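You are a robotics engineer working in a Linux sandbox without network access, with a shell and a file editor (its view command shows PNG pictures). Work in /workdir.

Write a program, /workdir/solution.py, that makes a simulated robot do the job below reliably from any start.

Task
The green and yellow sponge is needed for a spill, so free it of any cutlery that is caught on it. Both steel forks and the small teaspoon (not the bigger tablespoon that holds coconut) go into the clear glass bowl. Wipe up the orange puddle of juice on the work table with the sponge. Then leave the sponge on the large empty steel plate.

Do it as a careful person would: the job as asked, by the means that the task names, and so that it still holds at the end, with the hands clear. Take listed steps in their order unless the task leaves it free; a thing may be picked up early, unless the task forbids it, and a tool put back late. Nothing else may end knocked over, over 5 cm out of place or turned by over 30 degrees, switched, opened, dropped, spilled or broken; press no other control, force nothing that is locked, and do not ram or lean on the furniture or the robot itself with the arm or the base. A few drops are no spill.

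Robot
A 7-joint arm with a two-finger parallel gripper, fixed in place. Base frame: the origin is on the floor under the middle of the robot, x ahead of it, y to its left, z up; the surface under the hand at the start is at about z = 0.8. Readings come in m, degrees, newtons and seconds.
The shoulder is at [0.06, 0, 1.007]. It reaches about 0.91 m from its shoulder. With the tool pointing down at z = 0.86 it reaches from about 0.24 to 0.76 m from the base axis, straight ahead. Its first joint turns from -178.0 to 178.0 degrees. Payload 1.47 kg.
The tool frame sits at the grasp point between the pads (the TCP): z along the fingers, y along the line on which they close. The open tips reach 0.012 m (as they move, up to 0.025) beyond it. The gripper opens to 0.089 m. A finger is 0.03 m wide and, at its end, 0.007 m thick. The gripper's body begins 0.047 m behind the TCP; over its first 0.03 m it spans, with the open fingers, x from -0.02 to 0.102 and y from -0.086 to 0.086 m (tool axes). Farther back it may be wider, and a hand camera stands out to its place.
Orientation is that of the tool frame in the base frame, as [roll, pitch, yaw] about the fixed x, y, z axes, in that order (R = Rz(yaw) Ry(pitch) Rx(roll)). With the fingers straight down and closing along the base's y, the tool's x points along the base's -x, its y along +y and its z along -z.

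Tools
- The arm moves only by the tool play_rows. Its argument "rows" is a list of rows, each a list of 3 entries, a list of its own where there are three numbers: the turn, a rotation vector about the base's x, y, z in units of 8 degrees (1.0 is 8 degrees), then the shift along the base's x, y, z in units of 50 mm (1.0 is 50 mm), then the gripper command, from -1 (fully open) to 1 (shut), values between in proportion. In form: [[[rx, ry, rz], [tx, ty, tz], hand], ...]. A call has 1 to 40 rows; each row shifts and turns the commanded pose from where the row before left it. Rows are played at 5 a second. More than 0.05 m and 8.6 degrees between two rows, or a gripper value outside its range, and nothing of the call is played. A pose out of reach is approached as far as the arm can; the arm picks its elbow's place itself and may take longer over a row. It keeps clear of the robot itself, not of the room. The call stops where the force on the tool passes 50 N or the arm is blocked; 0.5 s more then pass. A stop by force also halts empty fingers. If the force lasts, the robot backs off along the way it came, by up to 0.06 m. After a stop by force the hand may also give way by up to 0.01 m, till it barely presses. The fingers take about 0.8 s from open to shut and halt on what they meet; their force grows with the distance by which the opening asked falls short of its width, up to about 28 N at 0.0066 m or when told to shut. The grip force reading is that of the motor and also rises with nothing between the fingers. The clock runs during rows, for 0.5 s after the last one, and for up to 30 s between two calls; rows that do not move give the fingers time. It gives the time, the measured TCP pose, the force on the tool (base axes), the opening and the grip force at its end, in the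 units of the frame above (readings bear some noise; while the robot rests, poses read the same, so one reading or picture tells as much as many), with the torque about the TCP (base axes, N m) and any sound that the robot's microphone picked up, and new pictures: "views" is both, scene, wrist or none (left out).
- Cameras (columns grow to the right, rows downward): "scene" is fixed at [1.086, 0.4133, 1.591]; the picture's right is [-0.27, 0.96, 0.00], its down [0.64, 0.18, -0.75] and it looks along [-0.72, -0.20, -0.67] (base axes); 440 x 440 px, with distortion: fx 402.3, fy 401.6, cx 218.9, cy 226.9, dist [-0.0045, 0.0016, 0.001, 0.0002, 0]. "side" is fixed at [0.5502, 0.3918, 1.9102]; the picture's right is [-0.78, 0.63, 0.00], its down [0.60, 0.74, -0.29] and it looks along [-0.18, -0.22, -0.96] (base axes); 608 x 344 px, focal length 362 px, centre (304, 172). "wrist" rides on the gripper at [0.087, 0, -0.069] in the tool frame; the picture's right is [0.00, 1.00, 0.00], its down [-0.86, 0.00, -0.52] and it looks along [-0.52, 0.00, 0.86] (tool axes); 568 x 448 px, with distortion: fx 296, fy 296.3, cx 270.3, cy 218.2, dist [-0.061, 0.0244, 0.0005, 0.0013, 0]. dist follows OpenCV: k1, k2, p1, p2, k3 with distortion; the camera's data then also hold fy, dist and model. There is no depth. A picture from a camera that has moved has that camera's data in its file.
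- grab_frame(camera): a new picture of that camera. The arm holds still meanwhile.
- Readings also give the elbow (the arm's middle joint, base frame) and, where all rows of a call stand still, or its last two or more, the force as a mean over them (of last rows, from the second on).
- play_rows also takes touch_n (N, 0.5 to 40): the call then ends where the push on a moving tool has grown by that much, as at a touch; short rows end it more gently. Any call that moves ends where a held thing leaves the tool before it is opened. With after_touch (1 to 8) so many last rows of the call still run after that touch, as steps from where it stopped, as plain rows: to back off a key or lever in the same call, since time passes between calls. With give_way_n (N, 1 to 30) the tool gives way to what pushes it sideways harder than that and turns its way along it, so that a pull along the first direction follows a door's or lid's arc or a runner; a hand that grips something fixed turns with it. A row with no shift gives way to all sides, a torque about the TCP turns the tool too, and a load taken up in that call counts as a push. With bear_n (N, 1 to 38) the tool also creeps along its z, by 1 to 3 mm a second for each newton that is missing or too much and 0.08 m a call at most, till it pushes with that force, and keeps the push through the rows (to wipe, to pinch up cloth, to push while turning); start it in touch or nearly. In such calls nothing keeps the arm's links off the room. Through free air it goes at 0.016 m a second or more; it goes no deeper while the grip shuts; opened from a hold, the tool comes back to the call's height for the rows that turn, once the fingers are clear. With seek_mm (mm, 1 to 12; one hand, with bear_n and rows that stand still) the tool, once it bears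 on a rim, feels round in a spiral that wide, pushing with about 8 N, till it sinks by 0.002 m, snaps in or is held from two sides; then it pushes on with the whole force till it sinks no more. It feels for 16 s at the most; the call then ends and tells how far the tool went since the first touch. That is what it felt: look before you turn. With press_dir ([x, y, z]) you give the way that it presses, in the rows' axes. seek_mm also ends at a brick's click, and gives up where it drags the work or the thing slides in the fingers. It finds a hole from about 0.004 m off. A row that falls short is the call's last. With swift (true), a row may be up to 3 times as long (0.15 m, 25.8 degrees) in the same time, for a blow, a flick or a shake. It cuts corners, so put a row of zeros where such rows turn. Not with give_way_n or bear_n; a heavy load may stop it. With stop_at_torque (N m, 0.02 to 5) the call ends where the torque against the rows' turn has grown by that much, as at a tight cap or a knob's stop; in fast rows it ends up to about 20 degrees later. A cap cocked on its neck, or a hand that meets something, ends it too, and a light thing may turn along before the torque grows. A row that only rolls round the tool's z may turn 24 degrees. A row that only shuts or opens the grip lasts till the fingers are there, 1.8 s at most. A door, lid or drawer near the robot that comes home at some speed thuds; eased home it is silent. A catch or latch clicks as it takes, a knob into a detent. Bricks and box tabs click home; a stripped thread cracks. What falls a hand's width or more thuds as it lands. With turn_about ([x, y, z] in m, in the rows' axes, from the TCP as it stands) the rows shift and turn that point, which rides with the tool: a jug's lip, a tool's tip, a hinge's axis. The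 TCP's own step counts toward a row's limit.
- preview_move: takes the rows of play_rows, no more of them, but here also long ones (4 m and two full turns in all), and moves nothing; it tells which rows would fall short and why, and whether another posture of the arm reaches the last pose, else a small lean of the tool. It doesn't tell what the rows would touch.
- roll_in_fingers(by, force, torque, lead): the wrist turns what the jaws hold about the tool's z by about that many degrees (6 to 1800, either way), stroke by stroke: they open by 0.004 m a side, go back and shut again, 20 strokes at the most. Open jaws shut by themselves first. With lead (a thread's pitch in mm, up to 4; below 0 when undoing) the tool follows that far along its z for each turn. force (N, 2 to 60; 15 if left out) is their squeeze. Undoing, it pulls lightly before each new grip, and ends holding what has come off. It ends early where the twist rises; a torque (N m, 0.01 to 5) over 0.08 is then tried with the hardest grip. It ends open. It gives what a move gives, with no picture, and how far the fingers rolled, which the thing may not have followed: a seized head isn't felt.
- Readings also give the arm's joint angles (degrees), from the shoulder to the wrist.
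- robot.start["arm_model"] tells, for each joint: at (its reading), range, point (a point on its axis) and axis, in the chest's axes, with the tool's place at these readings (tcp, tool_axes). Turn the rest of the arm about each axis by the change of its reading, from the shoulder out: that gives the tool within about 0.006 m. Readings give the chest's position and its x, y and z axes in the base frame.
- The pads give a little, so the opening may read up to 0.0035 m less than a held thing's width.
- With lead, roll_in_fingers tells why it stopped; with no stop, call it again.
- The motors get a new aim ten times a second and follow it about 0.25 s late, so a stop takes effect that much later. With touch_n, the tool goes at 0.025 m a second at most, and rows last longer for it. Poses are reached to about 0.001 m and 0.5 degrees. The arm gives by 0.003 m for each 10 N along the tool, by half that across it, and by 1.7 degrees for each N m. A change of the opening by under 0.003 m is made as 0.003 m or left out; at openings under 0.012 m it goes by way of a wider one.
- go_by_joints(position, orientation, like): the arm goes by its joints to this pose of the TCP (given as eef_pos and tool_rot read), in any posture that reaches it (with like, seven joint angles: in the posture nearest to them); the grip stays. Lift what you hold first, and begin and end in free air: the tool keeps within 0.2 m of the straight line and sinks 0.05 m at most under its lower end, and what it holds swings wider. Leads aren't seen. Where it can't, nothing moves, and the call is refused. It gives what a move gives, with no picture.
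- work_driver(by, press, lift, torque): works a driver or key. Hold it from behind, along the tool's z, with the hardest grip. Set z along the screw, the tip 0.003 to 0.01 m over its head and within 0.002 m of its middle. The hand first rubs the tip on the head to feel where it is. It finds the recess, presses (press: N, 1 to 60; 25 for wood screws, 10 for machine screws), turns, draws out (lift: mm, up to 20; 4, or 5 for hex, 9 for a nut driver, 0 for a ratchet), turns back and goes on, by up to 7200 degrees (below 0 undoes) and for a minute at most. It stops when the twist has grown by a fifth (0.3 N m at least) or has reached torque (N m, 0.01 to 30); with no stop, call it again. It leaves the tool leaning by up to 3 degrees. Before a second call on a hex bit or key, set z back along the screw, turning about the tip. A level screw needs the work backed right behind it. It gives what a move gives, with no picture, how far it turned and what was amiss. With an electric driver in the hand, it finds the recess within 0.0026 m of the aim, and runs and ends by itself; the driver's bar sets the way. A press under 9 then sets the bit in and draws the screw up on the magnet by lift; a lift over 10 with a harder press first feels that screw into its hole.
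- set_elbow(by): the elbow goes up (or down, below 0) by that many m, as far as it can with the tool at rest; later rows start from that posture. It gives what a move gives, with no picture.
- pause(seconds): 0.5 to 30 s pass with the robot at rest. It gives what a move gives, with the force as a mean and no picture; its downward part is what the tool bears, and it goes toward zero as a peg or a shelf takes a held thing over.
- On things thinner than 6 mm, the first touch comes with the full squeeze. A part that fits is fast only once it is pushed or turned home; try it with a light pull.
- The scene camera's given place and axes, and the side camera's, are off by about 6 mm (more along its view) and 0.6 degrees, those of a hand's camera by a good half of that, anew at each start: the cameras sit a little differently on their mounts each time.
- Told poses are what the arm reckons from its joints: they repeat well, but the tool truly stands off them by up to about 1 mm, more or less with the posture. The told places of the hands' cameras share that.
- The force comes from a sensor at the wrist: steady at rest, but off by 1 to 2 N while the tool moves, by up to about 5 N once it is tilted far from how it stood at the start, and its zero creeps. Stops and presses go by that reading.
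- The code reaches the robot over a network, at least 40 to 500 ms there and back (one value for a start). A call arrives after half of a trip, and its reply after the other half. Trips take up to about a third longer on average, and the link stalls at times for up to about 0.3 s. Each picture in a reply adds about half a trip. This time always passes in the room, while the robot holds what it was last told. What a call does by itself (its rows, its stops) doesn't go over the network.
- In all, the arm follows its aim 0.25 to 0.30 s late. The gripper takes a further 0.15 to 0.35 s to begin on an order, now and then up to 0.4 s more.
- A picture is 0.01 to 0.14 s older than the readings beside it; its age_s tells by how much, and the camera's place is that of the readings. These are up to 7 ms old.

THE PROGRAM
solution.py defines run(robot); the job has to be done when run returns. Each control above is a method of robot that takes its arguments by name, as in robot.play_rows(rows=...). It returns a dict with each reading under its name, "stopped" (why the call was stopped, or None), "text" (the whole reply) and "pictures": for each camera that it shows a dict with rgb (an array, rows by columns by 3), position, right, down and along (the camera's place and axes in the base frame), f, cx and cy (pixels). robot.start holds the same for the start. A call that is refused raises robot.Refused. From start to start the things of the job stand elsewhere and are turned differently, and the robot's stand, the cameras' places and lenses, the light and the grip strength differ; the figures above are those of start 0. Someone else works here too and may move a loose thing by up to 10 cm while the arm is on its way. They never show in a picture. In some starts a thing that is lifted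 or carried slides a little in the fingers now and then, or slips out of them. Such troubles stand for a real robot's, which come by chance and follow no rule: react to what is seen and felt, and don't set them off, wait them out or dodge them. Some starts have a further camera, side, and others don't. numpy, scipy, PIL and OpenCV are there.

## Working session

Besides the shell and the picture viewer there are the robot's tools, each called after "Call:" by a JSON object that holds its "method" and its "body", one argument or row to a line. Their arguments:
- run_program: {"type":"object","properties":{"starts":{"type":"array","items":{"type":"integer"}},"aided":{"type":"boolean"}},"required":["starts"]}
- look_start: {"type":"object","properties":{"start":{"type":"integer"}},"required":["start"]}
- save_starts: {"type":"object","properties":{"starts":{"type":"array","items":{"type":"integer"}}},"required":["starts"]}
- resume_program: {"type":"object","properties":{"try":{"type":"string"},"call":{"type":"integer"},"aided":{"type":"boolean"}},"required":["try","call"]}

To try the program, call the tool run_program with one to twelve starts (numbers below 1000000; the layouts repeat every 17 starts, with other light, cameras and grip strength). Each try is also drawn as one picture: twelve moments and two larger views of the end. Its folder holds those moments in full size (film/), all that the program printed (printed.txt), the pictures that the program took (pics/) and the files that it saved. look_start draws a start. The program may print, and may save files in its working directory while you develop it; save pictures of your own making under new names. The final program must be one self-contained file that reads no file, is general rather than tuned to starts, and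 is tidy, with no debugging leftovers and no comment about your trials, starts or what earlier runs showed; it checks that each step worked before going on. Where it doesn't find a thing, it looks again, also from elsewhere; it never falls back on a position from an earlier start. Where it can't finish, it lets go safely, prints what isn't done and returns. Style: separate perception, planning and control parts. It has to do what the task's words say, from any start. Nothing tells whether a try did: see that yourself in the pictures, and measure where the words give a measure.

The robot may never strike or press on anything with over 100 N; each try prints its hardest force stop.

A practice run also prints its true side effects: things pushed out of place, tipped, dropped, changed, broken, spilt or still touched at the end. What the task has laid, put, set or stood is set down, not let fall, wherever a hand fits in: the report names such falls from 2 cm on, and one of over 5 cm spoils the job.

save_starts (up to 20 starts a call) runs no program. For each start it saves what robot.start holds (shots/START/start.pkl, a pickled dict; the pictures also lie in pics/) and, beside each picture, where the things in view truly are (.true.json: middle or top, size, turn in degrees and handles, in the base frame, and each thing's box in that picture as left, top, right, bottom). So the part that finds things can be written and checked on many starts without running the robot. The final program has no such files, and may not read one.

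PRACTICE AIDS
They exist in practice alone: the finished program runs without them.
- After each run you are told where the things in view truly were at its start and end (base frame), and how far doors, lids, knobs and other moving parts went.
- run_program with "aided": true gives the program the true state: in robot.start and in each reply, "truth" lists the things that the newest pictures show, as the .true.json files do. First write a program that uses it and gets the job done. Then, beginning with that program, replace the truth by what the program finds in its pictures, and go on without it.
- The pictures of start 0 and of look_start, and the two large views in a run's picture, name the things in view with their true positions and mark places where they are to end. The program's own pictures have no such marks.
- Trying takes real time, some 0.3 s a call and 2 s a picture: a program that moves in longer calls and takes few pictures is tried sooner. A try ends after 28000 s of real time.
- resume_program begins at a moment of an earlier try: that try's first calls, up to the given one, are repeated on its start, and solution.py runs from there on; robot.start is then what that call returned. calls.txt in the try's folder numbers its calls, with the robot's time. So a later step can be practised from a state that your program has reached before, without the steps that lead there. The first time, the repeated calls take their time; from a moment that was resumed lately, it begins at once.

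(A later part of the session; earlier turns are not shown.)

View /workdir/dev/g.png

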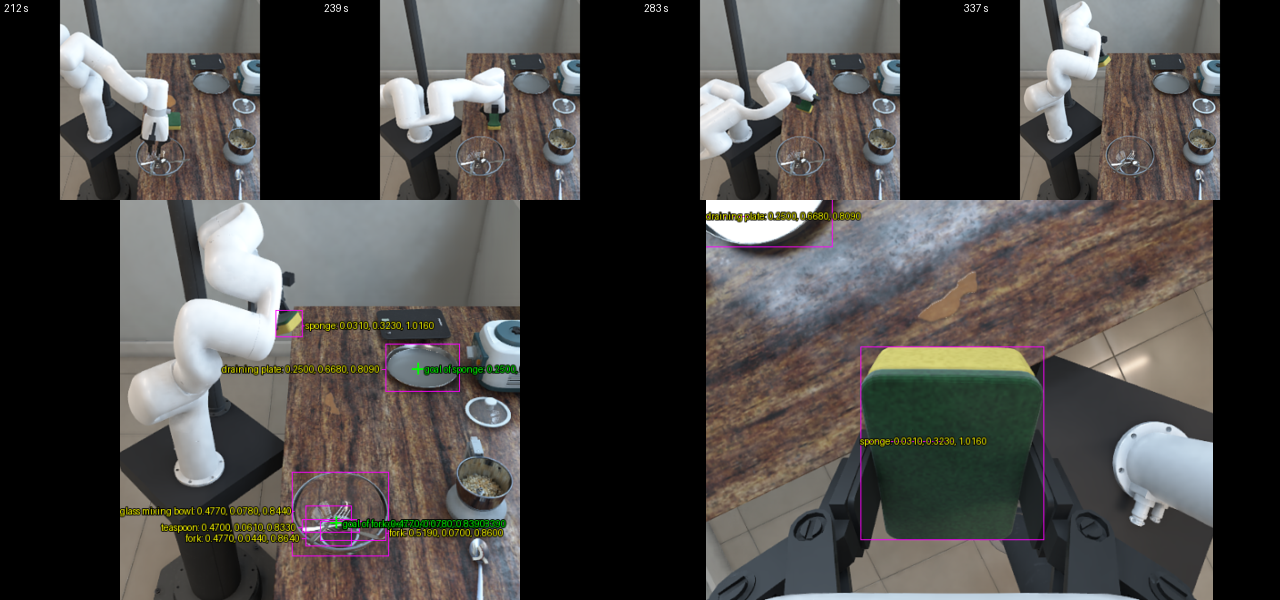

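```bash
cd /workdir && wc -l src/*.py && cat src/a1_head.py src/g_control.py
```

```text
  122 src/a1_head.py
  144 src/a2_models.py
  178 src/b_view.py
  169 src/c_edges.py
   75 src/d_colour.py
  170 src/e_terrain.py
  211 src/f_plan.py
  138 src/g_control.py
  356 src/h_job.py
 1563 total
"""Clear the cutlery into the glass bowl, wipe up the juice, put the sponge on the steel plate.

Parts: models of the hand and the things, perception (pictures to places), planning (places to
hand poses), control (hand poses to robot calls) and the job that ties them together.
Lengths are in metres, angles in degrees, places in the base frame.
"""
import itertools
from dataclasses import dataclass, replace

import cv2
import numpy as np
from scipy import ndimage, optimize
from scipy.spatial.transform import Rotation

# ======================================================================================
# Models: geometry and the hand
# ======================================================================================

UP = np.array([0.0, 0.0, 1.0])
SHOULDER = np.array([0.06, 0.0, 1.007])
TABLE_Z = 0.8
FULLY_OPEN = 0.089
TOOL_DOWN = np.diag([1.0, -1.0, -1.0])
CAMERA_ON_TOOL = np.array([0.087, 0.0, -0.069])
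CAMERA_DOWN_PITCH = 31.0


def unit(angle):
    """Level unit vector with this bearing."""
    return np.array([np.cos(np.radians(angle)), np.sin(np.radians(angle)), 0.0])


def level_axes(yaw):
    """Rows: along the bearing, to the left of it, up."""
    return np.array([unit(yaw), unit(yaw + 90), UP])


def wrap(angle, period=360.0):
    return (angle + period / 2) % period - period / 2


def bearing(vector):
    return float(np.degrees(np.arctan2(vector[1], vector[0])))


def apart(a, b):
    """Level distance between points."""
    return np.linalg.norm(np.asarray(a)[..., :2] - np.asarray(b)[..., :2], axis=-1)


def at_height(point, z):
    return np.array([point[0], point[1], z])


def azimuth(point):
    return bearing(np.asarray(point)[:2] - SHOULDER[:2])


def from_shoulder(angle, radius, z):
    return at_height(SHOULDER + radius * unit(angle), z)


def lattice(*values):
    return np.array(list(itertools.product(*values)))


@dataclass(frozen=True, eq=False)
class Pose:
    """The hand: fingers down, camera side toward heading and raised by pitch, leaned by roll."""
    place: np.ndarray
    heading: float
    pitch: float = 0.0
    roll: float = 0.0

    @classmethod
    def from_axes(cls, place, axes):
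        heading, roll, dip = Rotation.from_matrix(axes @ TOOL_DOWN).as_euler("ZXY", degrees=True)
        return cls(np.array(place, float), heading, -dip, roll)

    @property
    def axes(self):
        turn = Rotation.from_euler("ZXY", [self.heading, self.roll, -self.pitch], degrees=True)
        return turn.as_matrix() @ TOOL_DOWN

    def shifted(self, by):
        return replace(self, place=self.place + by)

    def backed(self, distance):
        return self.shifted(-distance * self.axes[:, 2])

    def at_height(self, z):
        return replace(self, place=at_height(self.place, z))

    def bringing(self, tool_point, target):
        """The same attitude, placed so that this point of the tool is at the target."""
        return replace(self, place=target - self.axes @ tool_point)

    def to_base(self, points):
        return self.place + points @ self.axes.T

    def to_tool(self, points):
        return (points - self.place) @ self.axes


def tip_reach(width):
    """How far the finger tips stand beyond the TCP at this opening."""
    return float(np.interp(width, [0.025, 0.04, 0.06, FULLY_OPEN], [0.0252, 0.0243, 0.0213, 0.0125]))


def finger_tiers(width, side):
    """Cross sections of one finger with its links from the tip back, in the tool frame."""
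    tiers = [(0.0, 0.008), (0.016, 0.008), (0.018, 0.013), (0.039, 0.013), (0.05, 0.022), (0.06, 0.031), (0.068, 0.048)]
    return [lattice(np.linspace(-0.015, 0.015, 5), side * (width / 2 + np.array([0, thick / 2, thick])),
                    [tip_reach(width) - back]) for back, thick in tiers]


def hand_points(width):
    """Points all over the fingers, the gripper's body and the camera, in the tool frame."""
    body = lattice(np.linspace(-0.03, 0.03, 7), np.linspace(-0.052, 0.052, 11), [-0.042, -0.07, -0.1])
    camera = lattice(np.linspace(0.04, 0.102, 7), [-0.014, 0.0, 0.014], [-0.047, -0.08])
    return np.vstack([*finger_tiers(width, -1), *finger_tiers(width, 1), body, camera])


# ======================================================================================
# Control
# ======================================================================================

class Setback(Exception):
    """A step did not work; it may after a new look."""


class FellShort(Setback):
    """The arm did not get to a pose in its present posture."""


class Arm:
    """Moves the hand, and knows its pose and what it holds."""

    def __init__(self, robot):
        self.robot, self.reading = robot, robot.start
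        self.finger_command = float(np.clip(1 - 2 * self.reading["width"] / FULLY_OPEN, -1, 1))
        self.mounting = None
        self.held = None

    @property
    def pose(self):
        """The hand's pose; its heading counts whole turns as the last joint does."""
        axes = Rotation.from_euler("xyz", self.reading["tool_rot"], degrees=True).as_matrix()
        pose = Pose.from_axes(self.reading["eef_pos"], axes)
        by_joint = azimuth(pose.place) - self.reading["joint angles"][6]
        return replace(pose, heading=by_joint + wrap(pose.heading - by_joint))

    @property
    def tips_z(self):
        tips = [finger_tiers(self.reading["width"], side)[0] for side in (-1, 1)]
        return self.pose.to_base(np.vstack(tips))[:, 2].min()

    @property
    def is_gripping(self):
        return self.reading["width"] > 0.0012 and self.reading["grip_force"] > 2.5

    def rows(self, path):
        return [[(Rotation.from_matrix(b.axes @ a.axes.T).as_rotvec(degrees=True) / 8).tolist(),
                 ((b.place - a.place) / 0.05).tolist(), self.finger_command] for a, b in zip(path, path[1:])]

    def path(self, goals, step):
        path = [self.pose]
        for goal in goals:
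            path += between(path[-1], goal, step, 7.0)[1:]
        return path

    def play(self, path, **options):
        """Follow a path; tell whether a touch that was asked for ended it."""
        rows = self.rows(path)
        for first in range(0, len(rows), 40):
            self.reading = self.robot.play_rows(rows=rows[first:first + 40], **options)
            stop, aim = self.reading["stopped"], path[min(first + 40, len(rows))]
            if self.held is not None and not self.is_gripping:
                raise Setback("what the hand held has slipped out")
            if stop and "touch_n" in options and "changed by" in stop:
                return True
            if stop:
                raise Setback(f"the arm was stopped: {stop}")
            if apart(self.pose.place, aim.place) > 0.012 or abs(wrap(self.pose.heading - aim.heading)) > 6:
                raise FellShort("the arm fell short of a pose")
        return False

    def move(self, goal, step=0.025, **options):
        """Go to a pose nearby, turning the short way."""
        heading = self.pose.heading + wrap(goal.heading - self.pose.heading)
        return self.play(self.path([replace(goal, heading=heading)], step), **options)

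    def feel_down(self, goal, step, force):
        """Go toward a pose until the hand touches something; tell whether it did."""
        return self.move(goal, step, touch_n=force)

    def rise(self):
        if self.pose.place[2] < CRUISE_Z - 0.01:
            self.move(within_reach(self.pose.at_height(CRUISE_Z)))

    def withdraw(self):
        """Back out along the fingers, then go up."""
        if self.pose.place[2] < CRUISE_Z - 0.05:
            self.move(self.pose.backed(0.04), 0.012)
        self.rise()

    def fly(self, stops):
        """Go through high poses; if the arm's posture does not allow that, go to the last in another."""
        try:
            self.play(self.path(stops, 0.04 if self.held is None else 0.025))
        except FellShort:
            if not self.take_posture(stops[-1]):
                raise

    def travel(self, goal):
        """Go high over everything to a pose, or to the nearest one above it."""
        self.rise()
        self.fly(route(self.pose, aloft(goal)))

    def take_posture(self, goal):
        """Go to a high pose with the elbow up; tell whether the robot could."""
        orientation = Rotation.from_matrix(goal.axes).as_euler("xyz", degrees=True)
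        like = [azimuth(goal.place), -30, 0, 120, 0, 60, wrap(azimuth(goal.place) - goal.heading)]
        try:
            self.reading = self.robot.go_by_joints(position=goal.place.tolist(), orientation=orientation.tolist(),
                                                   like=like)
        except self.robot.Refused:
            return False
        return True

    def reaches(self, goal):
        """Ask the robot whether it can go to a low pose by the usual way."""
        stops = route(self.pose, aloft(goal))
        goal = replace(goal, heading=stops[-1].heading)
        path = [self.pose]
        for stop in (*stops, goal):
            path += between(path[-1], stop, 0.1, 25.0)[1:]
        return "fall short" not in self.robot.preview_move(rows=self.rows(path))["text"]

    def grip(self, width):
        self.finger_command = float(np.clip(1 - 2 * width / FULLY_OPEN, -1, 1))
        self.reading = self.robot.play_rows(rows=[[[0, 0, 0], [0, 0, 0], self.finger_command]] * 2)

    def release(self, width):
        self.held = None
        self.grip(width)

    def rub(self, corners, force):
        """Slide along these corners, bearing down with this force."""
        for corner in corners:
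            self.move(corner.at_height(self.pose.place[2]), 0.008, bear_n=force)

    def look(self):
        picture = self.robot.grab_frame(camera="wrist")["pictures"]["wrist"]
        return View(picture, (self.pose, self.reading["width"], self.held), self.mounting)

    def look_from(self, pose):
        self.travel(pose)
        return self.look()
```

```bash
cd /workdir && cat src/h_job.py
```

```text
# ======================================================================================
# The job
# ======================================================================================

class Hopeless(Exception):
    """A step cannot be done, and trying again will not help."""


class Job:
    SURVEYS = 4
    ATTEMPTS = 14

    def __init__(self, robot):
        self.robot, self.arm, self.scene = robot, Arm(robot), Scene()
        self.surveys = 0
        self.focus = None           # where the last step went on, to be looked at after a setback
        self.taken_at = None        # the pose at which the held thing was taken
        self.failed_pinches = []
        self.wet_look = None        # the puddle before the first wipe

    # ---- looking ----

    def survey(self):
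        """Look over the whole table, starting from where the start pictures show the sponge."""
        if self.surveys == self.SURVEYS:
            raise Hopeless("it was not found anywhere on the table")
        fixed = [View(picture) for name, picture in self.robot.start["pictures"].items() if name == "scene"]
        hint = self.scene.sponge or find_sponge(fixed, Grid(SHOULDER + (0.3, 0, 0), (0.8, 1.4), 0.003))
        middle = azimuth(self.robot.start["eef_pos"] if hint is None else hint.place)
        stations = survey_stations(middle, self.surveys)[::-1 if azimuth(self.arm.pose.place) > middle else 1]
        self.surveys += 1
        self.arm.rise()
        self.arm.grip(0.012)
        if not self.arm.take_posture(stations[0]):
            self.arm.travel(stations[0])
        views = [self.arm.look()]
        for station in stations[1:]:
            self.arm.fly([station])
            views.append(self.arm.look())
        grid = Grid(from_shoulder(middle, 0.48, TABLE_Z), (0.9, 1.6), 0.002, middle)
        if self.arm.mounting is None:
            self.arm.mounting = calibrate(views, grid)
        self.scene.note_survey(views, grid)

    def find(self, getter):
        """Survey the table until the scene knows a thing."""
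        while getter() is None:
            self.survey()
        return getter()

    def look_around(self, place):
        views = [self.arm.look_from(overhead(place, [turn])) for turn in (-60, 60)]
        self.scene.note_close_look(views, place)
        return views

    def dish_shift(self, dish):
        """Look for a dish from where the hand is; tell how far it is from where it was, or None."""
        old = self.scene.dishes[dish]
        edges = Edges([self.arm.look()], Grid(old, (0.5, 0.5), 0.002))
        place = find_dish(edges, dish, apart(edges.grid.points(TABLE_Z), old) < 0.14)
        if place is None:
            return None
        self.scene.note_dish(dish, place)
        return place - old

    def go_over(self, dish, plan):
        """Bring what is held above its planned pose in a dish that is seen to be there; give that pose."""
        for _ in range(4):
            pose = self.first_in_reach(plan(self.scene.dishes[dish]))
            self.arm.travel(pose.at_height(CRUISE_Z))
            shift = self.dish_shift(dish)
            if shift is None:
                self.look_around(self.scene.dishes[dish])
            elif np.linalg.norm(shift) < 0.015:
                return pose.shifted(shift)
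        self.scene.dishes[dish] = None
        raise Setback(f"the {dish.name} is not where it was")

    def is_still_there(self, dish):
        shift = self.dish_shift(dish)
        return shift is not None and np.linalg.norm(shift) < 0.015

    def first_in_reach(self, options, pose_of=lambda pose: pose):
        for option in options[:15]:
            if self.arm.reaches(pose_of(option)):
                return option
        raise Setback("no pose for it is within reach")

    # ---- cutlery ----

    def stow_cutlery(self):
        while self.scene.missing():
            self.find(lambda: self.scene.dishes[BOWL])
            if self.scene.loose:
                self.put_in_bowl(*self.pick_up(self.scene.next_piece()))
            elif not self.count_bowl():
                self.survey()

    def pick_up(self, known):
        """Take a piece by its neck; give it as last seen, and the way it is held."""
        arm, self.focus = self.arm, known.place
        view = arm.look_from(overhead(known.place))
        piece = refit(known, [view], 0.012, 6, cell=0.0015)
        if piece.score < 0.8 * piece.kind.least_fit:
            raise Setback(f"the {piece.kind.name} is not where it was")
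        self.make_room(piece)
        views = [*self.scene.survey_views, view]
        terrain = self.scene.terrain(piece.place, views, leaving_out=known)
        if is_hemmed_in(piece, terrain):
            views += [arm.look_from(pose) for pose in flanks(piece)]
            terrain = self.scene.terrain(piece.place, views, leaving_out=known)
        pinch = self.first_in_reach(plan_pinches(piece, terrain, self.failed_pinches), lambda way: way.pose(piece))
        piece = self.straddle(piece, pinch)
        arm.grip(0.0)
        if not arm.is_gripping:
            self.failed_pinches.append(pinch)
            raise Setback(f"the fingers missed the {piece.kind.name}")
        self.scene.loose.remove(known)
        self.taken_at, self.focus, arm.held = arm.pose, None, arm.pose.to_tool(piece.points)
        arm.withdraw()
        return piece, pinch

    def make_room(self, piece):
        """Push the sponge aside if a piece has fallen so close to it that no finger fits between."""
        arm, stroke = self.arm, plan_shove(piece, self.scene.sponge)
        if stroke is not None:
            start, end = stroke
            arm.grip(0.0)
            arm.travel(start)
            arm.move(start.backed(0.04))
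            if arm.feel_down(start, 0.003, 2.0):
                arm.move(arm.pose.backed(0.002))
            arm.move(end.at_height(arm.pose.place[2]), 0.004, touch_n=6.0)
            raise Setback("the sponge had to be pushed aside")

    def straddle(self, piece, pinch):
        """Bring the finger tips down on both sides of a piece, just clear of what it lies on; give it as last seen."""
        arm = self.arm
        arm.grip(LOOK_OPENING)
        arm.travel(pinch.pose(piece))
        arm.move(pinch.pose(piece).backed(0.11))
        piece = self.follow(piece)
        arm.move(pinch.pose(piece).backed(0.1))
        if arm.feel_down(pinch.pose(piece).backed(0.018), 0.005, 3.5):
            self.failed_pinches.append(pinch)
            raise Setback(f"something is in the way of the {piece.kind.name}")
        piece = self.follow(piece)
        pose = pinch.pose(piece)
        arm.move(pose.backed(0.015), 0.005)
        arm.grip(PINCH_OPENING)
        arm.feel_down(pose.backed(TABLE_Z - piece.place[2] - 0.005), 0.001, 1.5)
        arm.move(arm.pose.backed(0.0015 if arm.tips_z > TABLE_Z + 0.015 else 0.0008))
        return piece

    def follow(self, piece):
        """Look again at a piece under the hand."""
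        piece = refit(piece, [self.arm.look()], 0.008, 3)
        if piece.score < 0.45 * piece.kind.least_fit:
            raise Setback(f"the {piece.kind.name} has been moved")
        return piece

    def put_in_bowl(self, piece, pinch):
        arm = self.arm
        shunned = [other.yaw + pinch.turn for other in self.scene.stowed]

        def plan(bowl):
            terrain = self.scene.terrain(bowl, self.scene.survey_views)
            return plan_into_bowl(piece.kind, arm.held, pinch.pitch, bowl, terrain, shunned)

        for slack in (0.015, 0.02, 0.025, 0.035):
            pose = self.go_over(BOWL, plan)
            arm.move(pose.shifted(0.1 * UP))
            if not arm.feel_down(pose.shifted(0.02 * UP), 0.005, 3.5):
                arm.feel_down(pose.shifted(-0.015 * UP), 0.002, 2.0)
            if self.is_still_there(BOWL) and arm.pose.place[2] < pose.place[2] + slack:
                break
            shunned.append(pose.heading)
            arm.rise()
        else:
            raise Setback(f"the {piece.kind.name} does not go down into the bowl")
        laid = laid_piece(piece, arm.pose, arm.held, pinch)
        self.failed_pinches, self.focus = [], self.scene.dishes[BOWL]
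        arm.release(RELEASE_OPENING)
        arm.withdraw()
        self.check_bowl(laid)

    def check_bowl(self, laid):
        """See that a piece let go in the bowl has stayed there; if it is hidden, that it lies nowhere around."""
        seen = find_in_bowl([self.look_into_bowl()], self.scene.dishes[BOWL], laid.kind, self.scene.stowed)
        if seen is None:
            self.look_around(self.scene.dishes[BOWL])
        if laid.kind in self.scene.missing(besides=self.scene.loose):
            self.scene.stowed.append(seen or laid)

    def look_into_bowl(self):
        return self.arm.look_from(overhead(self.scene.dishes[BOWL], height=0.42))

    def count_bowl(self):
        """Take note of lost pieces that have fallen into the bowl; tell whether there were any."""
        scene, before, view = self.scene, len(self.scene.stowed), self.look_into_bowl()
        for kind in scene.missing(besides=scene.loose):
            seen = find_in_bowl([view], scene.dishes[BOWL], kind, scene.stowed)
            scene.stowed += [] if seen is None else [seen]
        return len(scene.stowed) > before

    # ---- sponge ----

    def take_sponge(self):
        arm = self.arm
        if arm.held is not None:
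            return
        known = self.find(lambda: self.scene.sponge)
        self.focus = known.place
        view = arm.look_from(overhead(known.place))
        sponge = self.follow_sponge(known, view, 0.02)
        if sponge.bare < 0.93:
            raise Setback("something still lies on the sponge")
        terrain = self.scene.terrain(sponge.place, [*self.scene.survey_views, view], leaving_out=known)
        way = self.first_in_reach(plan_sponge_grips(sponge, terrain), lambda way: sponge_grip(sponge, *way))
        arm.grip(FULLY_OPEN)
        arm.travel(sponge_grip(sponge, *way))
        arm.move(sponge_grip(sponge, *way).backed(0.06))
        sponge = self.follow_sponge(sponge, arm.look(), 0.01)
        arm.move(sponge_grip(sponge, *way).backed(0.035))
        if arm.feel_down(sponge_grip(sponge, *way), 0.005, 3.5):
            raise Setback("something is in the way of the sponge")
        sponge = self.follow_sponge(sponge, arm.look(), 0.012)
        arm.grip(SPONGE_SQUEEZE)
        if not arm.is_gripping:
            raise Setback("the fingers missed the sponge")
        self.scene.sponge = None
        self.taken_at, self.focus, arm.held = arm.pose, None, arm.pose.to_tool(sponge.points)
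        arm.withdraw()

    @staticmethod
    def follow_sponge(known, view, tolerance):
        sponge = find_sponge([view], Grid(known.place, (0.3, 0.3), 0.002))
        if sponge is None or apart(sponge.place, known.place) > tolerance:
            raise Setback("the sponge has been moved")
        return replace(sponge, yaw=known.yaw + wrap(sponge.yaw - known.yaw, 180))

    def wipe_juice(self):
        arm = self.arm
        middle = self.find(lambda: self.scene.puddle).mean(0)
        grid = Grid(middle, (0.22, 0.22), 0.001)
        self.take_sponge()
        for _ in range(5):
            view = arm.look_from(past_the_sponge(middle))
            if not shows_sponge(view):
                arm.release(FULLY_OPEN)
                raise Setback("the sponge is not in the hand")
            if self.wet_look is None:
                wet = find_puddle([view], grid)
                if wet is None:
                    self.scene.puddle = None
                    raise Setback("the puddle is not where it was seen")
                self.wet_look = (view, wet)
            else:
                wet = juice_left(self.wet_look[0], view, grid, self.wet_look[1])
            if wet.sum() * grid.cell ** 2 < DROP_AREA:
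                return
            self.wipe(grid.points(TABLE_Z)[wet][::5])
        raise Hopeless("some juice does not come off")

    def wipe(self, wet):
        arm = self.arm
        corners = plan_wipe(wet, arm.held, self.scene.terrain(wet.mean(0), views=[]))
        if not corners:
            raise Hopeless("there is no room for the sponge")
        arm.travel(corners[0])
        arm.move(corners[0].shifted(0.035 * UP))
        if not arm.feel_down(corners[0].shifted(-0.012 * UP), 0.002, 3.0) or arm.pose.place[2] > SPONGE_TOP + 0.02:
            raise Setback("the sponge did not come down on the table")
        arm.rub(corners[1:], 5.0)
        arm.withdraw()

    def park_sponge(self):
        arm = self.arm
        while not self.sponge_is_parked():
            self.find(lambda: self.scene.dishes[PLATE])
            self.take_sponge()
            for _ in range(4):
                pose = self.go_over(PLATE, lambda plate: plan_onto_plate(
                    arm.held, plate, self.scene.terrain(plate, self.scene.survey_views)))
                arm.move(pose.shifted(0.05 * UP))
                arm.feel_down(pose.shifted(-0.015 * UP), 0.003, 2.5)
                if self.is_still_there(PLATE) and arm.pose.place[2] < pose.place[2] + 0.018:
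                    break
                arm.rise()
            else:
                raise Setback("the sponge does not go down on the plate")
            self.focus = self.scene.dishes[PLATE]
            arm.release(0.08)
            arm.withdraw()
            arm.travel(overhead(self.focus))
            self.scene.note_close_look([arm.look()], self.focus)
            if not self.sponge_is_parked():
                raise Setback("the sponge is not seen on the plate")

    def sponge_is_parked(self):
        sponge, plate = self.scene.sponge, self.scene.dishes[PLATE]
        return sponge is not None and plate is not None and apart(sponge.points, plate).max() < PLATE.radius

    # ---- setbacks ----

    def let_go(self):
        """Set down what is held where it was taken, and get clear."""
        arm = self.arm
        if arm.held is not None and arm.is_gripping:
            self.focus = self.taken_at.place
            arm.travel(self.taken_at)
            arm.move(self.taken_at.backed(0.05))
            arm.feel_down(self.taken_at.at_height(TABLE_Z + 0.02), 0.002, 3.0)
        if self.focus is None:
            self.focus = arm.pose.place
        if arm.is_gripping:
            arm.release(min(arm.reading["width"] + 0.015, FULLY_OPEN))
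        arm.held = None
        arm.withdraw()

    def recover(self):
        """Get clear, and look afresh at where the trouble was."""
        self.let_go()
        self.look_around(self.focus)
        bowl = self.scene.dishes[BOWL]
        if bowl is not None and apart(bowl, self.focus) < Scene.CLOSE_RANGE and self.scene.missing(self.scene.loose):
            self.count_bowl()
        self.focus = None

    def persist(self, step):
        """Do a step, looking again after each setback; give what went wrong if it stays undone."""
        trouble = None
        for _ in range(self.ATTEMPTS):
            try:
                if trouble is not None:
                    self.recover()
                step()
                return None
            except (Setback, self.robot.Refused) as error:
                trouble = error
            except Hopeless as error:
                return error
        return trouble


def run(robot):
    job = Job(robot)
    steps = [(job.stow_cutlery, "put the forks and the teaspoon into the bowl"),
             (job.wipe_juice, "wipe up the juice"),
             (job.park_sponge, "leave the sponge on the plate")]
    for step, aim in steps:
        trouble = job.persist(step)
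        if trouble is not None:
            print(f"Not done: {aim} ({trouble}).")
            job.persist(job.let_go)
```

```bash
cd /workdir && cat src/f_plan.py
```

```text
# ======================================================================================
# Planning
# ======================================================================================

CRUISE_Z = 1.02
LOOK_OPENING = 0.026
PINCH_OPENING = 0.017
RELEASE_OPENING = 0.022
SPONGE_SQUEEZE = 0.045


def in_reach(pose):
    """A rough test by the place of the wrist."""
    outward = unit(azimuth(pose.place))
    wrist = pose.backed(0.247).place - 0.076 * outward - SHOULDER
    return np.linalg.norm(wrist) < 0.633 and wrist @ outward > 0.1


def within_reach(pose):
    """The nearest pose further in or further out that the arm reaches."""
    outward = unit(azimuth(pose.place))
    options = (pose.shifted(shift * outward) for shift in sorted(np.arange(-30, 31) / 100, key=abs))
    return next((option for option in options if in_reach(option)), pose)


def aloft(pose):
    """The pose backed along the fingers until it is above all things."""
    return within_reach(pose.backed(max(CRUISE_Z - pose.place[2], 0) / -pose.axes[2, 2]))


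def between(start, goal, step, turn):
    """Poses from start to goal, both included, on a sweep about the shoulder."""
    ends = np.array([[azimuth(pose.place), apart(pose.place, SHOULDER), pose.place[2], pose.heading, pose.pitch,
                      pose.roll] for pose in (start, goal)])
    change = ends[1] - ends[0]
    length = np.linalg.norm([np.radians(change[0]) * ends[:, 1].max(), *change[1:3]])
    count = int(max(1, np.ceil(length / step), np.ceil(np.linalg.norm(change[3:]) / turn)))
    return [Pose(from_shoulder(*values[:3]), *values[3:]) for values in np.linspace(*ends, count + 1)]


def route(start, goal):
    """Stops on the way between two high poses: the arm swings and turns at the smaller radius."""
    radii = [apart(pose.place, SHOULDER) for pose in (start, goal)]
    goal = replace(goal, heading=azimuth(goal.place) + wrap(goal.heading - azimuth(goal.place)))
    if apart(start.place, goal.place) < 0.12 and abs(start.heading - goal.heading) < 45:
        return [goal]
    radius = np.clip(min(radii), 0.36, 0.58)
    return [replace(pose, place=from_shoulder(azimuth(pose.place), radius, max(pose.place[2], CRUISE_Z)))
            for pose in (start, goal)] + [goal]


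def survey_stations(middle, number):
    """Looks straight down over the table; each further survey looks from other places."""
    offsets = np.array([-60, -45, -28, -12, 4, 20, 36, 50]) + (0, 8, -8)[number % 3]
    radii = [(0.38, 0.56), (0.62, 0.33), (0.46, 0.65)][number % 3]
    return [Pose(from_shoulder(middle + offset, radii[k % 2], 1.17), middle + offset, CAMERA_DOWN_PITCH)
            for k, offset in enumerate(offsets)]


def overhead(place, turns=(0, 60, -60, 90, -90), height=0.34):
    """A look straight down at a place, which the fingers do not hide."""
    options = [Pose(place, heading, CAMERA_DOWN_PITCH).bringing(
        CAMERA_ON_TOOL, at_height(place - 0.06 * unit(heading), TABLE_Z + height))
        for heading in azimuth(place) + np.array(turns)]
    return next((option for option in options if in_reach(option)), within_reach(options[0]))


def flanks(piece):
    """Looks straight down on both sides of a piece, which show how close its tall neighbours stand."""
    ahead = piece.place + 0.05 * unit(azimuth(piece.place))
    return [overhead(ahead + across * unit(piece.yaw + 90), turns=[0]) for across in (-0.06, 0.06)]


def past_the_sponge(place):
    """A look down at a place over the front edge of the held sponge."""
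    heading = azimuth(place) + 60
    return within_reach(Pose(at_height(place - 0.045 * unit(heading), CRUISE_Z), heading))


def crowding(terrain, pose, hand, floor):
    """A cost for the hand coming close to, or into, anything above the floor on its way in to a pose."""
    points = np.vstack([pose.backed(distance).to_base(hand) for distance in (0.0, 0.03, 0.06)])
    points[:, 2] = np.maximum(points[:, 2], floor + 0.005)
    costs = {0.012: 1.5, 0.003: 4.0, -0.006: 4.0, -0.015: 4.0}
    return sum(cost for margin, cost in costs.items() if terrain.intrusion(points, margin) > 0)


@dataclass(frozen=True)
class Pinch:
    """A way to take a piece: how far toward its head, and how the hand is turned and leaned to it."""
    along: float
    turn: float
    pitch: float
    roll: float

    def pose(self, piece):
        """The pose where the finger tips, about to shut, just touch what the piece lies on."""
        tips = np.vstack([finger_tiers(PINCH_OPENING, side)[0] for side in (-1, 1)])
        pose = Pose(piece.spot(self.along), piece.yaw + self.turn, self.pitch, self.roll)
        return pose.backed((pose.to_base(tips)[:, 2].min() - piece.place[2]) / pose.axes[2, 2])

    def awkwardness(self, piece):
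        """Upright is best, and at the neck, which stands highest and is where the piece balances."""
        shallow = abs(self.roll) * (piece.spot(self.along - 0.015)[2] < piece.place[2] + 0.008)
        return (abs(self.along + 0.003) / 0.01 + 2.5 * (self.turn == 0) + abs(self.pitch) / 8 + (self.pitch < 0)
                + abs(self.roll) / 5 + shallow / 3)


PLAIN_PINCH = Pinch(-0.003, 180, 0, 0)


def is_hemmed_in(piece, terrain):
    return crowding(terrain, PLAIN_PINCH.pose(piece), hand_points(LOOK_OPENING), piece.place[2]) > 2


def plan_pinches(piece, terrain, failed):
    """Ways to take a piece, the best first; after failed ones, room counts for more."""
    hand, ranked = hand_points(LOOK_OPENING), []
    offsets = [along for along in (-0.003, -0.016, -0.03, -0.045) if along > -0.25 * piece.kind.length]
    for way in itertools.product(offsets, (180, 0), (0, 12, -12, 22, -22, 32), (0, 9, -9, 17, -17)):
        pinch = Pinch(*way)
        pose = pinch.pose(piece)
        if in_reach(pose) and in_reach(pose.backed(0.11)):
            room = (1 + len(failed)) * crowding(terrain, pose, hand, piece.place[2])
            ranked.append((pinch.awkwardness(piece) + room + 3 * failed.count(pinch), pinch))
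    return [pinch for _, pinch in sorted(ranked, key=lambda entry: entry[0])]


def plan_shove(piece, sponge):
    """The ends of a stroke with shut fingers that moves the sponge off a piece on the table, if it is too close."""
    fingers = PLAIN_PINCH.pose(piece).to_base(np.vstack([finger_tiers(LOOK_OPENING, side)[2] for side in (-1, 1)]))
    if sponge is None or piece.is_on_sponge or not sponge.covers(fingers, 0.002).any():
        return None
    away = unit(piece.yaw + 90) * np.sign(unit(piece.yaw + 90) @ (sponge.place - piece.place))
    side = sponge.place + ((sponge.points - sponge.place) @ away).min() * away
    heading = azimuth(side) + wrap(piece.yaw - azimuth(side), 180)
    start = Pose(at_height(side - 0.014 * away, TABLE_Z + 0.018 + tip_reach(0.0)), heading)
    return start, start.shifted(0.036 * away)


def plan_into_bowl(kind, held, level_pitch, bowl, terrain, shunned):
    """Poses that lay a held piece deep in the bowl, if possible not at a shunned heading; the best first."""
    hand, middle, ranked = hand_points(RELEASE_OPENING), (held.min(0) + held.max(0)) / 2, []
    for turn, less in itertools.product(range(-180, 180, 20), (0, 8, 16)):
        heading = azimuth(bowl) + turn
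        pose = Pose(bowl, heading, level_pitch + kind.rest_slope - less).bringing(middle, bowl)
        shifts = lattice(np.arange(0, 0.05, 0.004), np.arange(-2, 3) * 0.012, [0.0]) @ level_axes(heading)
        rises = np.maximum(terrain.intrusion(shifts[:, None] + pose.to_base(held)),
                           terrain.intrusion(shifts[:, None] + pose.to_base(hand), 0.006))
        pose = pose.shifted(shifts[rises.argmin()] + rises.min() * UP)
        if in_reach(pose) and in_reach(pose.shifted(0.13 * UP)):
            tried = sum(abs(wrap(heading - other)) < 35 for other in shunned)
            ranked.append((rises.min() + abs(turn) / 30000 + max(pose.pitch - 40, 0) / 1500 + 0.03 * tried, pose))
    return [pose for _, pose in sorted(ranked, key=lambda entry: entry[0])]


def laid_piece(piece, pose, held, pinch):
    """The held piece as it lies when let go at this pose."""
    slope = (pose.pitch - pinch.pitch) * (1 if pinch.turn else -1)
    laid = replace(piece, outline=piece.outline.sloped(slope), yaw=pose.heading - pinch.turn)
    return replace(laid, place=laid.place + pose.to_base(held).mean(0) - laid.points.mean(0))


def sponge_grip(sponge, turn, along=0.0):
    return Pose(at_height(sponge.place + along * unit(sponge.yaw), SPONGE_TOP + 0.002), sponge.yaw + turn)


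def plan_sponge_grips(sponge, terrain):
    """Ways (turn, along) to take the sponge across its width, the best first."""
    def cost(way):
        pose = sponge_grip(sponge, *way)
        return (crowding(terrain, pose, hand_points(FULLY_OPEN), TABLE_Z + 0.01) + 200 * abs(way[1])
                + abs(wrap(pose.heading - azimuth(pose.place))) / 180)

    return sorted(itertools.product((0, 180), (0.0, -0.015, 0.015)), key=cost)


def plan_wipe(wet, held, terrain):
    """Corners of a path to and fro over the wet points that keeps the held sponge off other things."""
    body, options = np.vstack([held, hand_points(SPONGE_SQUEEZE)]), []
    for turn in range(-90, 91, 15):
        heading = azimuth(wet.mean(0)) + turn
        axes = level_axes(heading)
        local = wet @ axes.T
        middle, half = (local.max(0) + local.min(0)) / 2, (local.max(0) - local.min(0)) / 2
        length, width = max(half[0] + 0.01, 0.035), max(half[1] - 0.01, 0.01)
        corners, swept = [], np.zeros(len(wet), bool)
        for number, across in enumerate(np.linspace(-width, width, int(np.ceil(width / 0.0125)) + 1)):
            lane = middle + lattice(np.linspace(-length, length, 15) * (-1) ** number, [across], [0.0])
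            poses = [Pose(at_height(spot, SPONGE_TOP + 0.006), heading) for spot in lane @ axes]
            free = [k for k, pose in enumerate(poses) if terrain.intrusion(pose.to_base(body), 0.012) < 0]
            if len(free) > 3 and free[-1] - free[0] == len(free) - 1:
                corners += [poses[free[0]], poses[free[-1]]]
                swept |= (np.abs(local[:, None, :2] - lane[free, :2]) < (0.015, 0.015)).all(2).any(1)
        if corners and all(in_reach(pose) for pose in corners):
            options.append((swept.mean() - 0.004 * len(corners) - half[1], corners))
    return max(options, key=lambda option: option[0])[1] if options else []


def plan_onto_plate(held, plate, terrain):
    """Poses that set the held sponge on the plate, the best first."""
    hand, ranked = hand_points(0.08), []
    bottom = np.array([*held[:, :2].mean(0), held[:, 2].max()])
    for inset, pitch, turn in itertools.product((0.0, 0.015, 0.03), (0, 10, 20), (0, 45, -45, 90, -90)):
        spot = plate - inset * unit(azimuth(plate)) + PLATE.face[0, 1] * UP
        pose = Pose(plate, azimuth(plate) + turn, pitch).bringing(bottom, spot)
        if in_reach(pose) and in_reach(pose.backed(0.06)):
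            ranked.append((100 * inset + pitch / 2 + abs(turn) / 180 + crowding(terrain, pose, hand, TABLE_Z + 0.02), pose))
    return [pose for _, pose in sorted(ranked, key=lambda entry: entry[0])]
```

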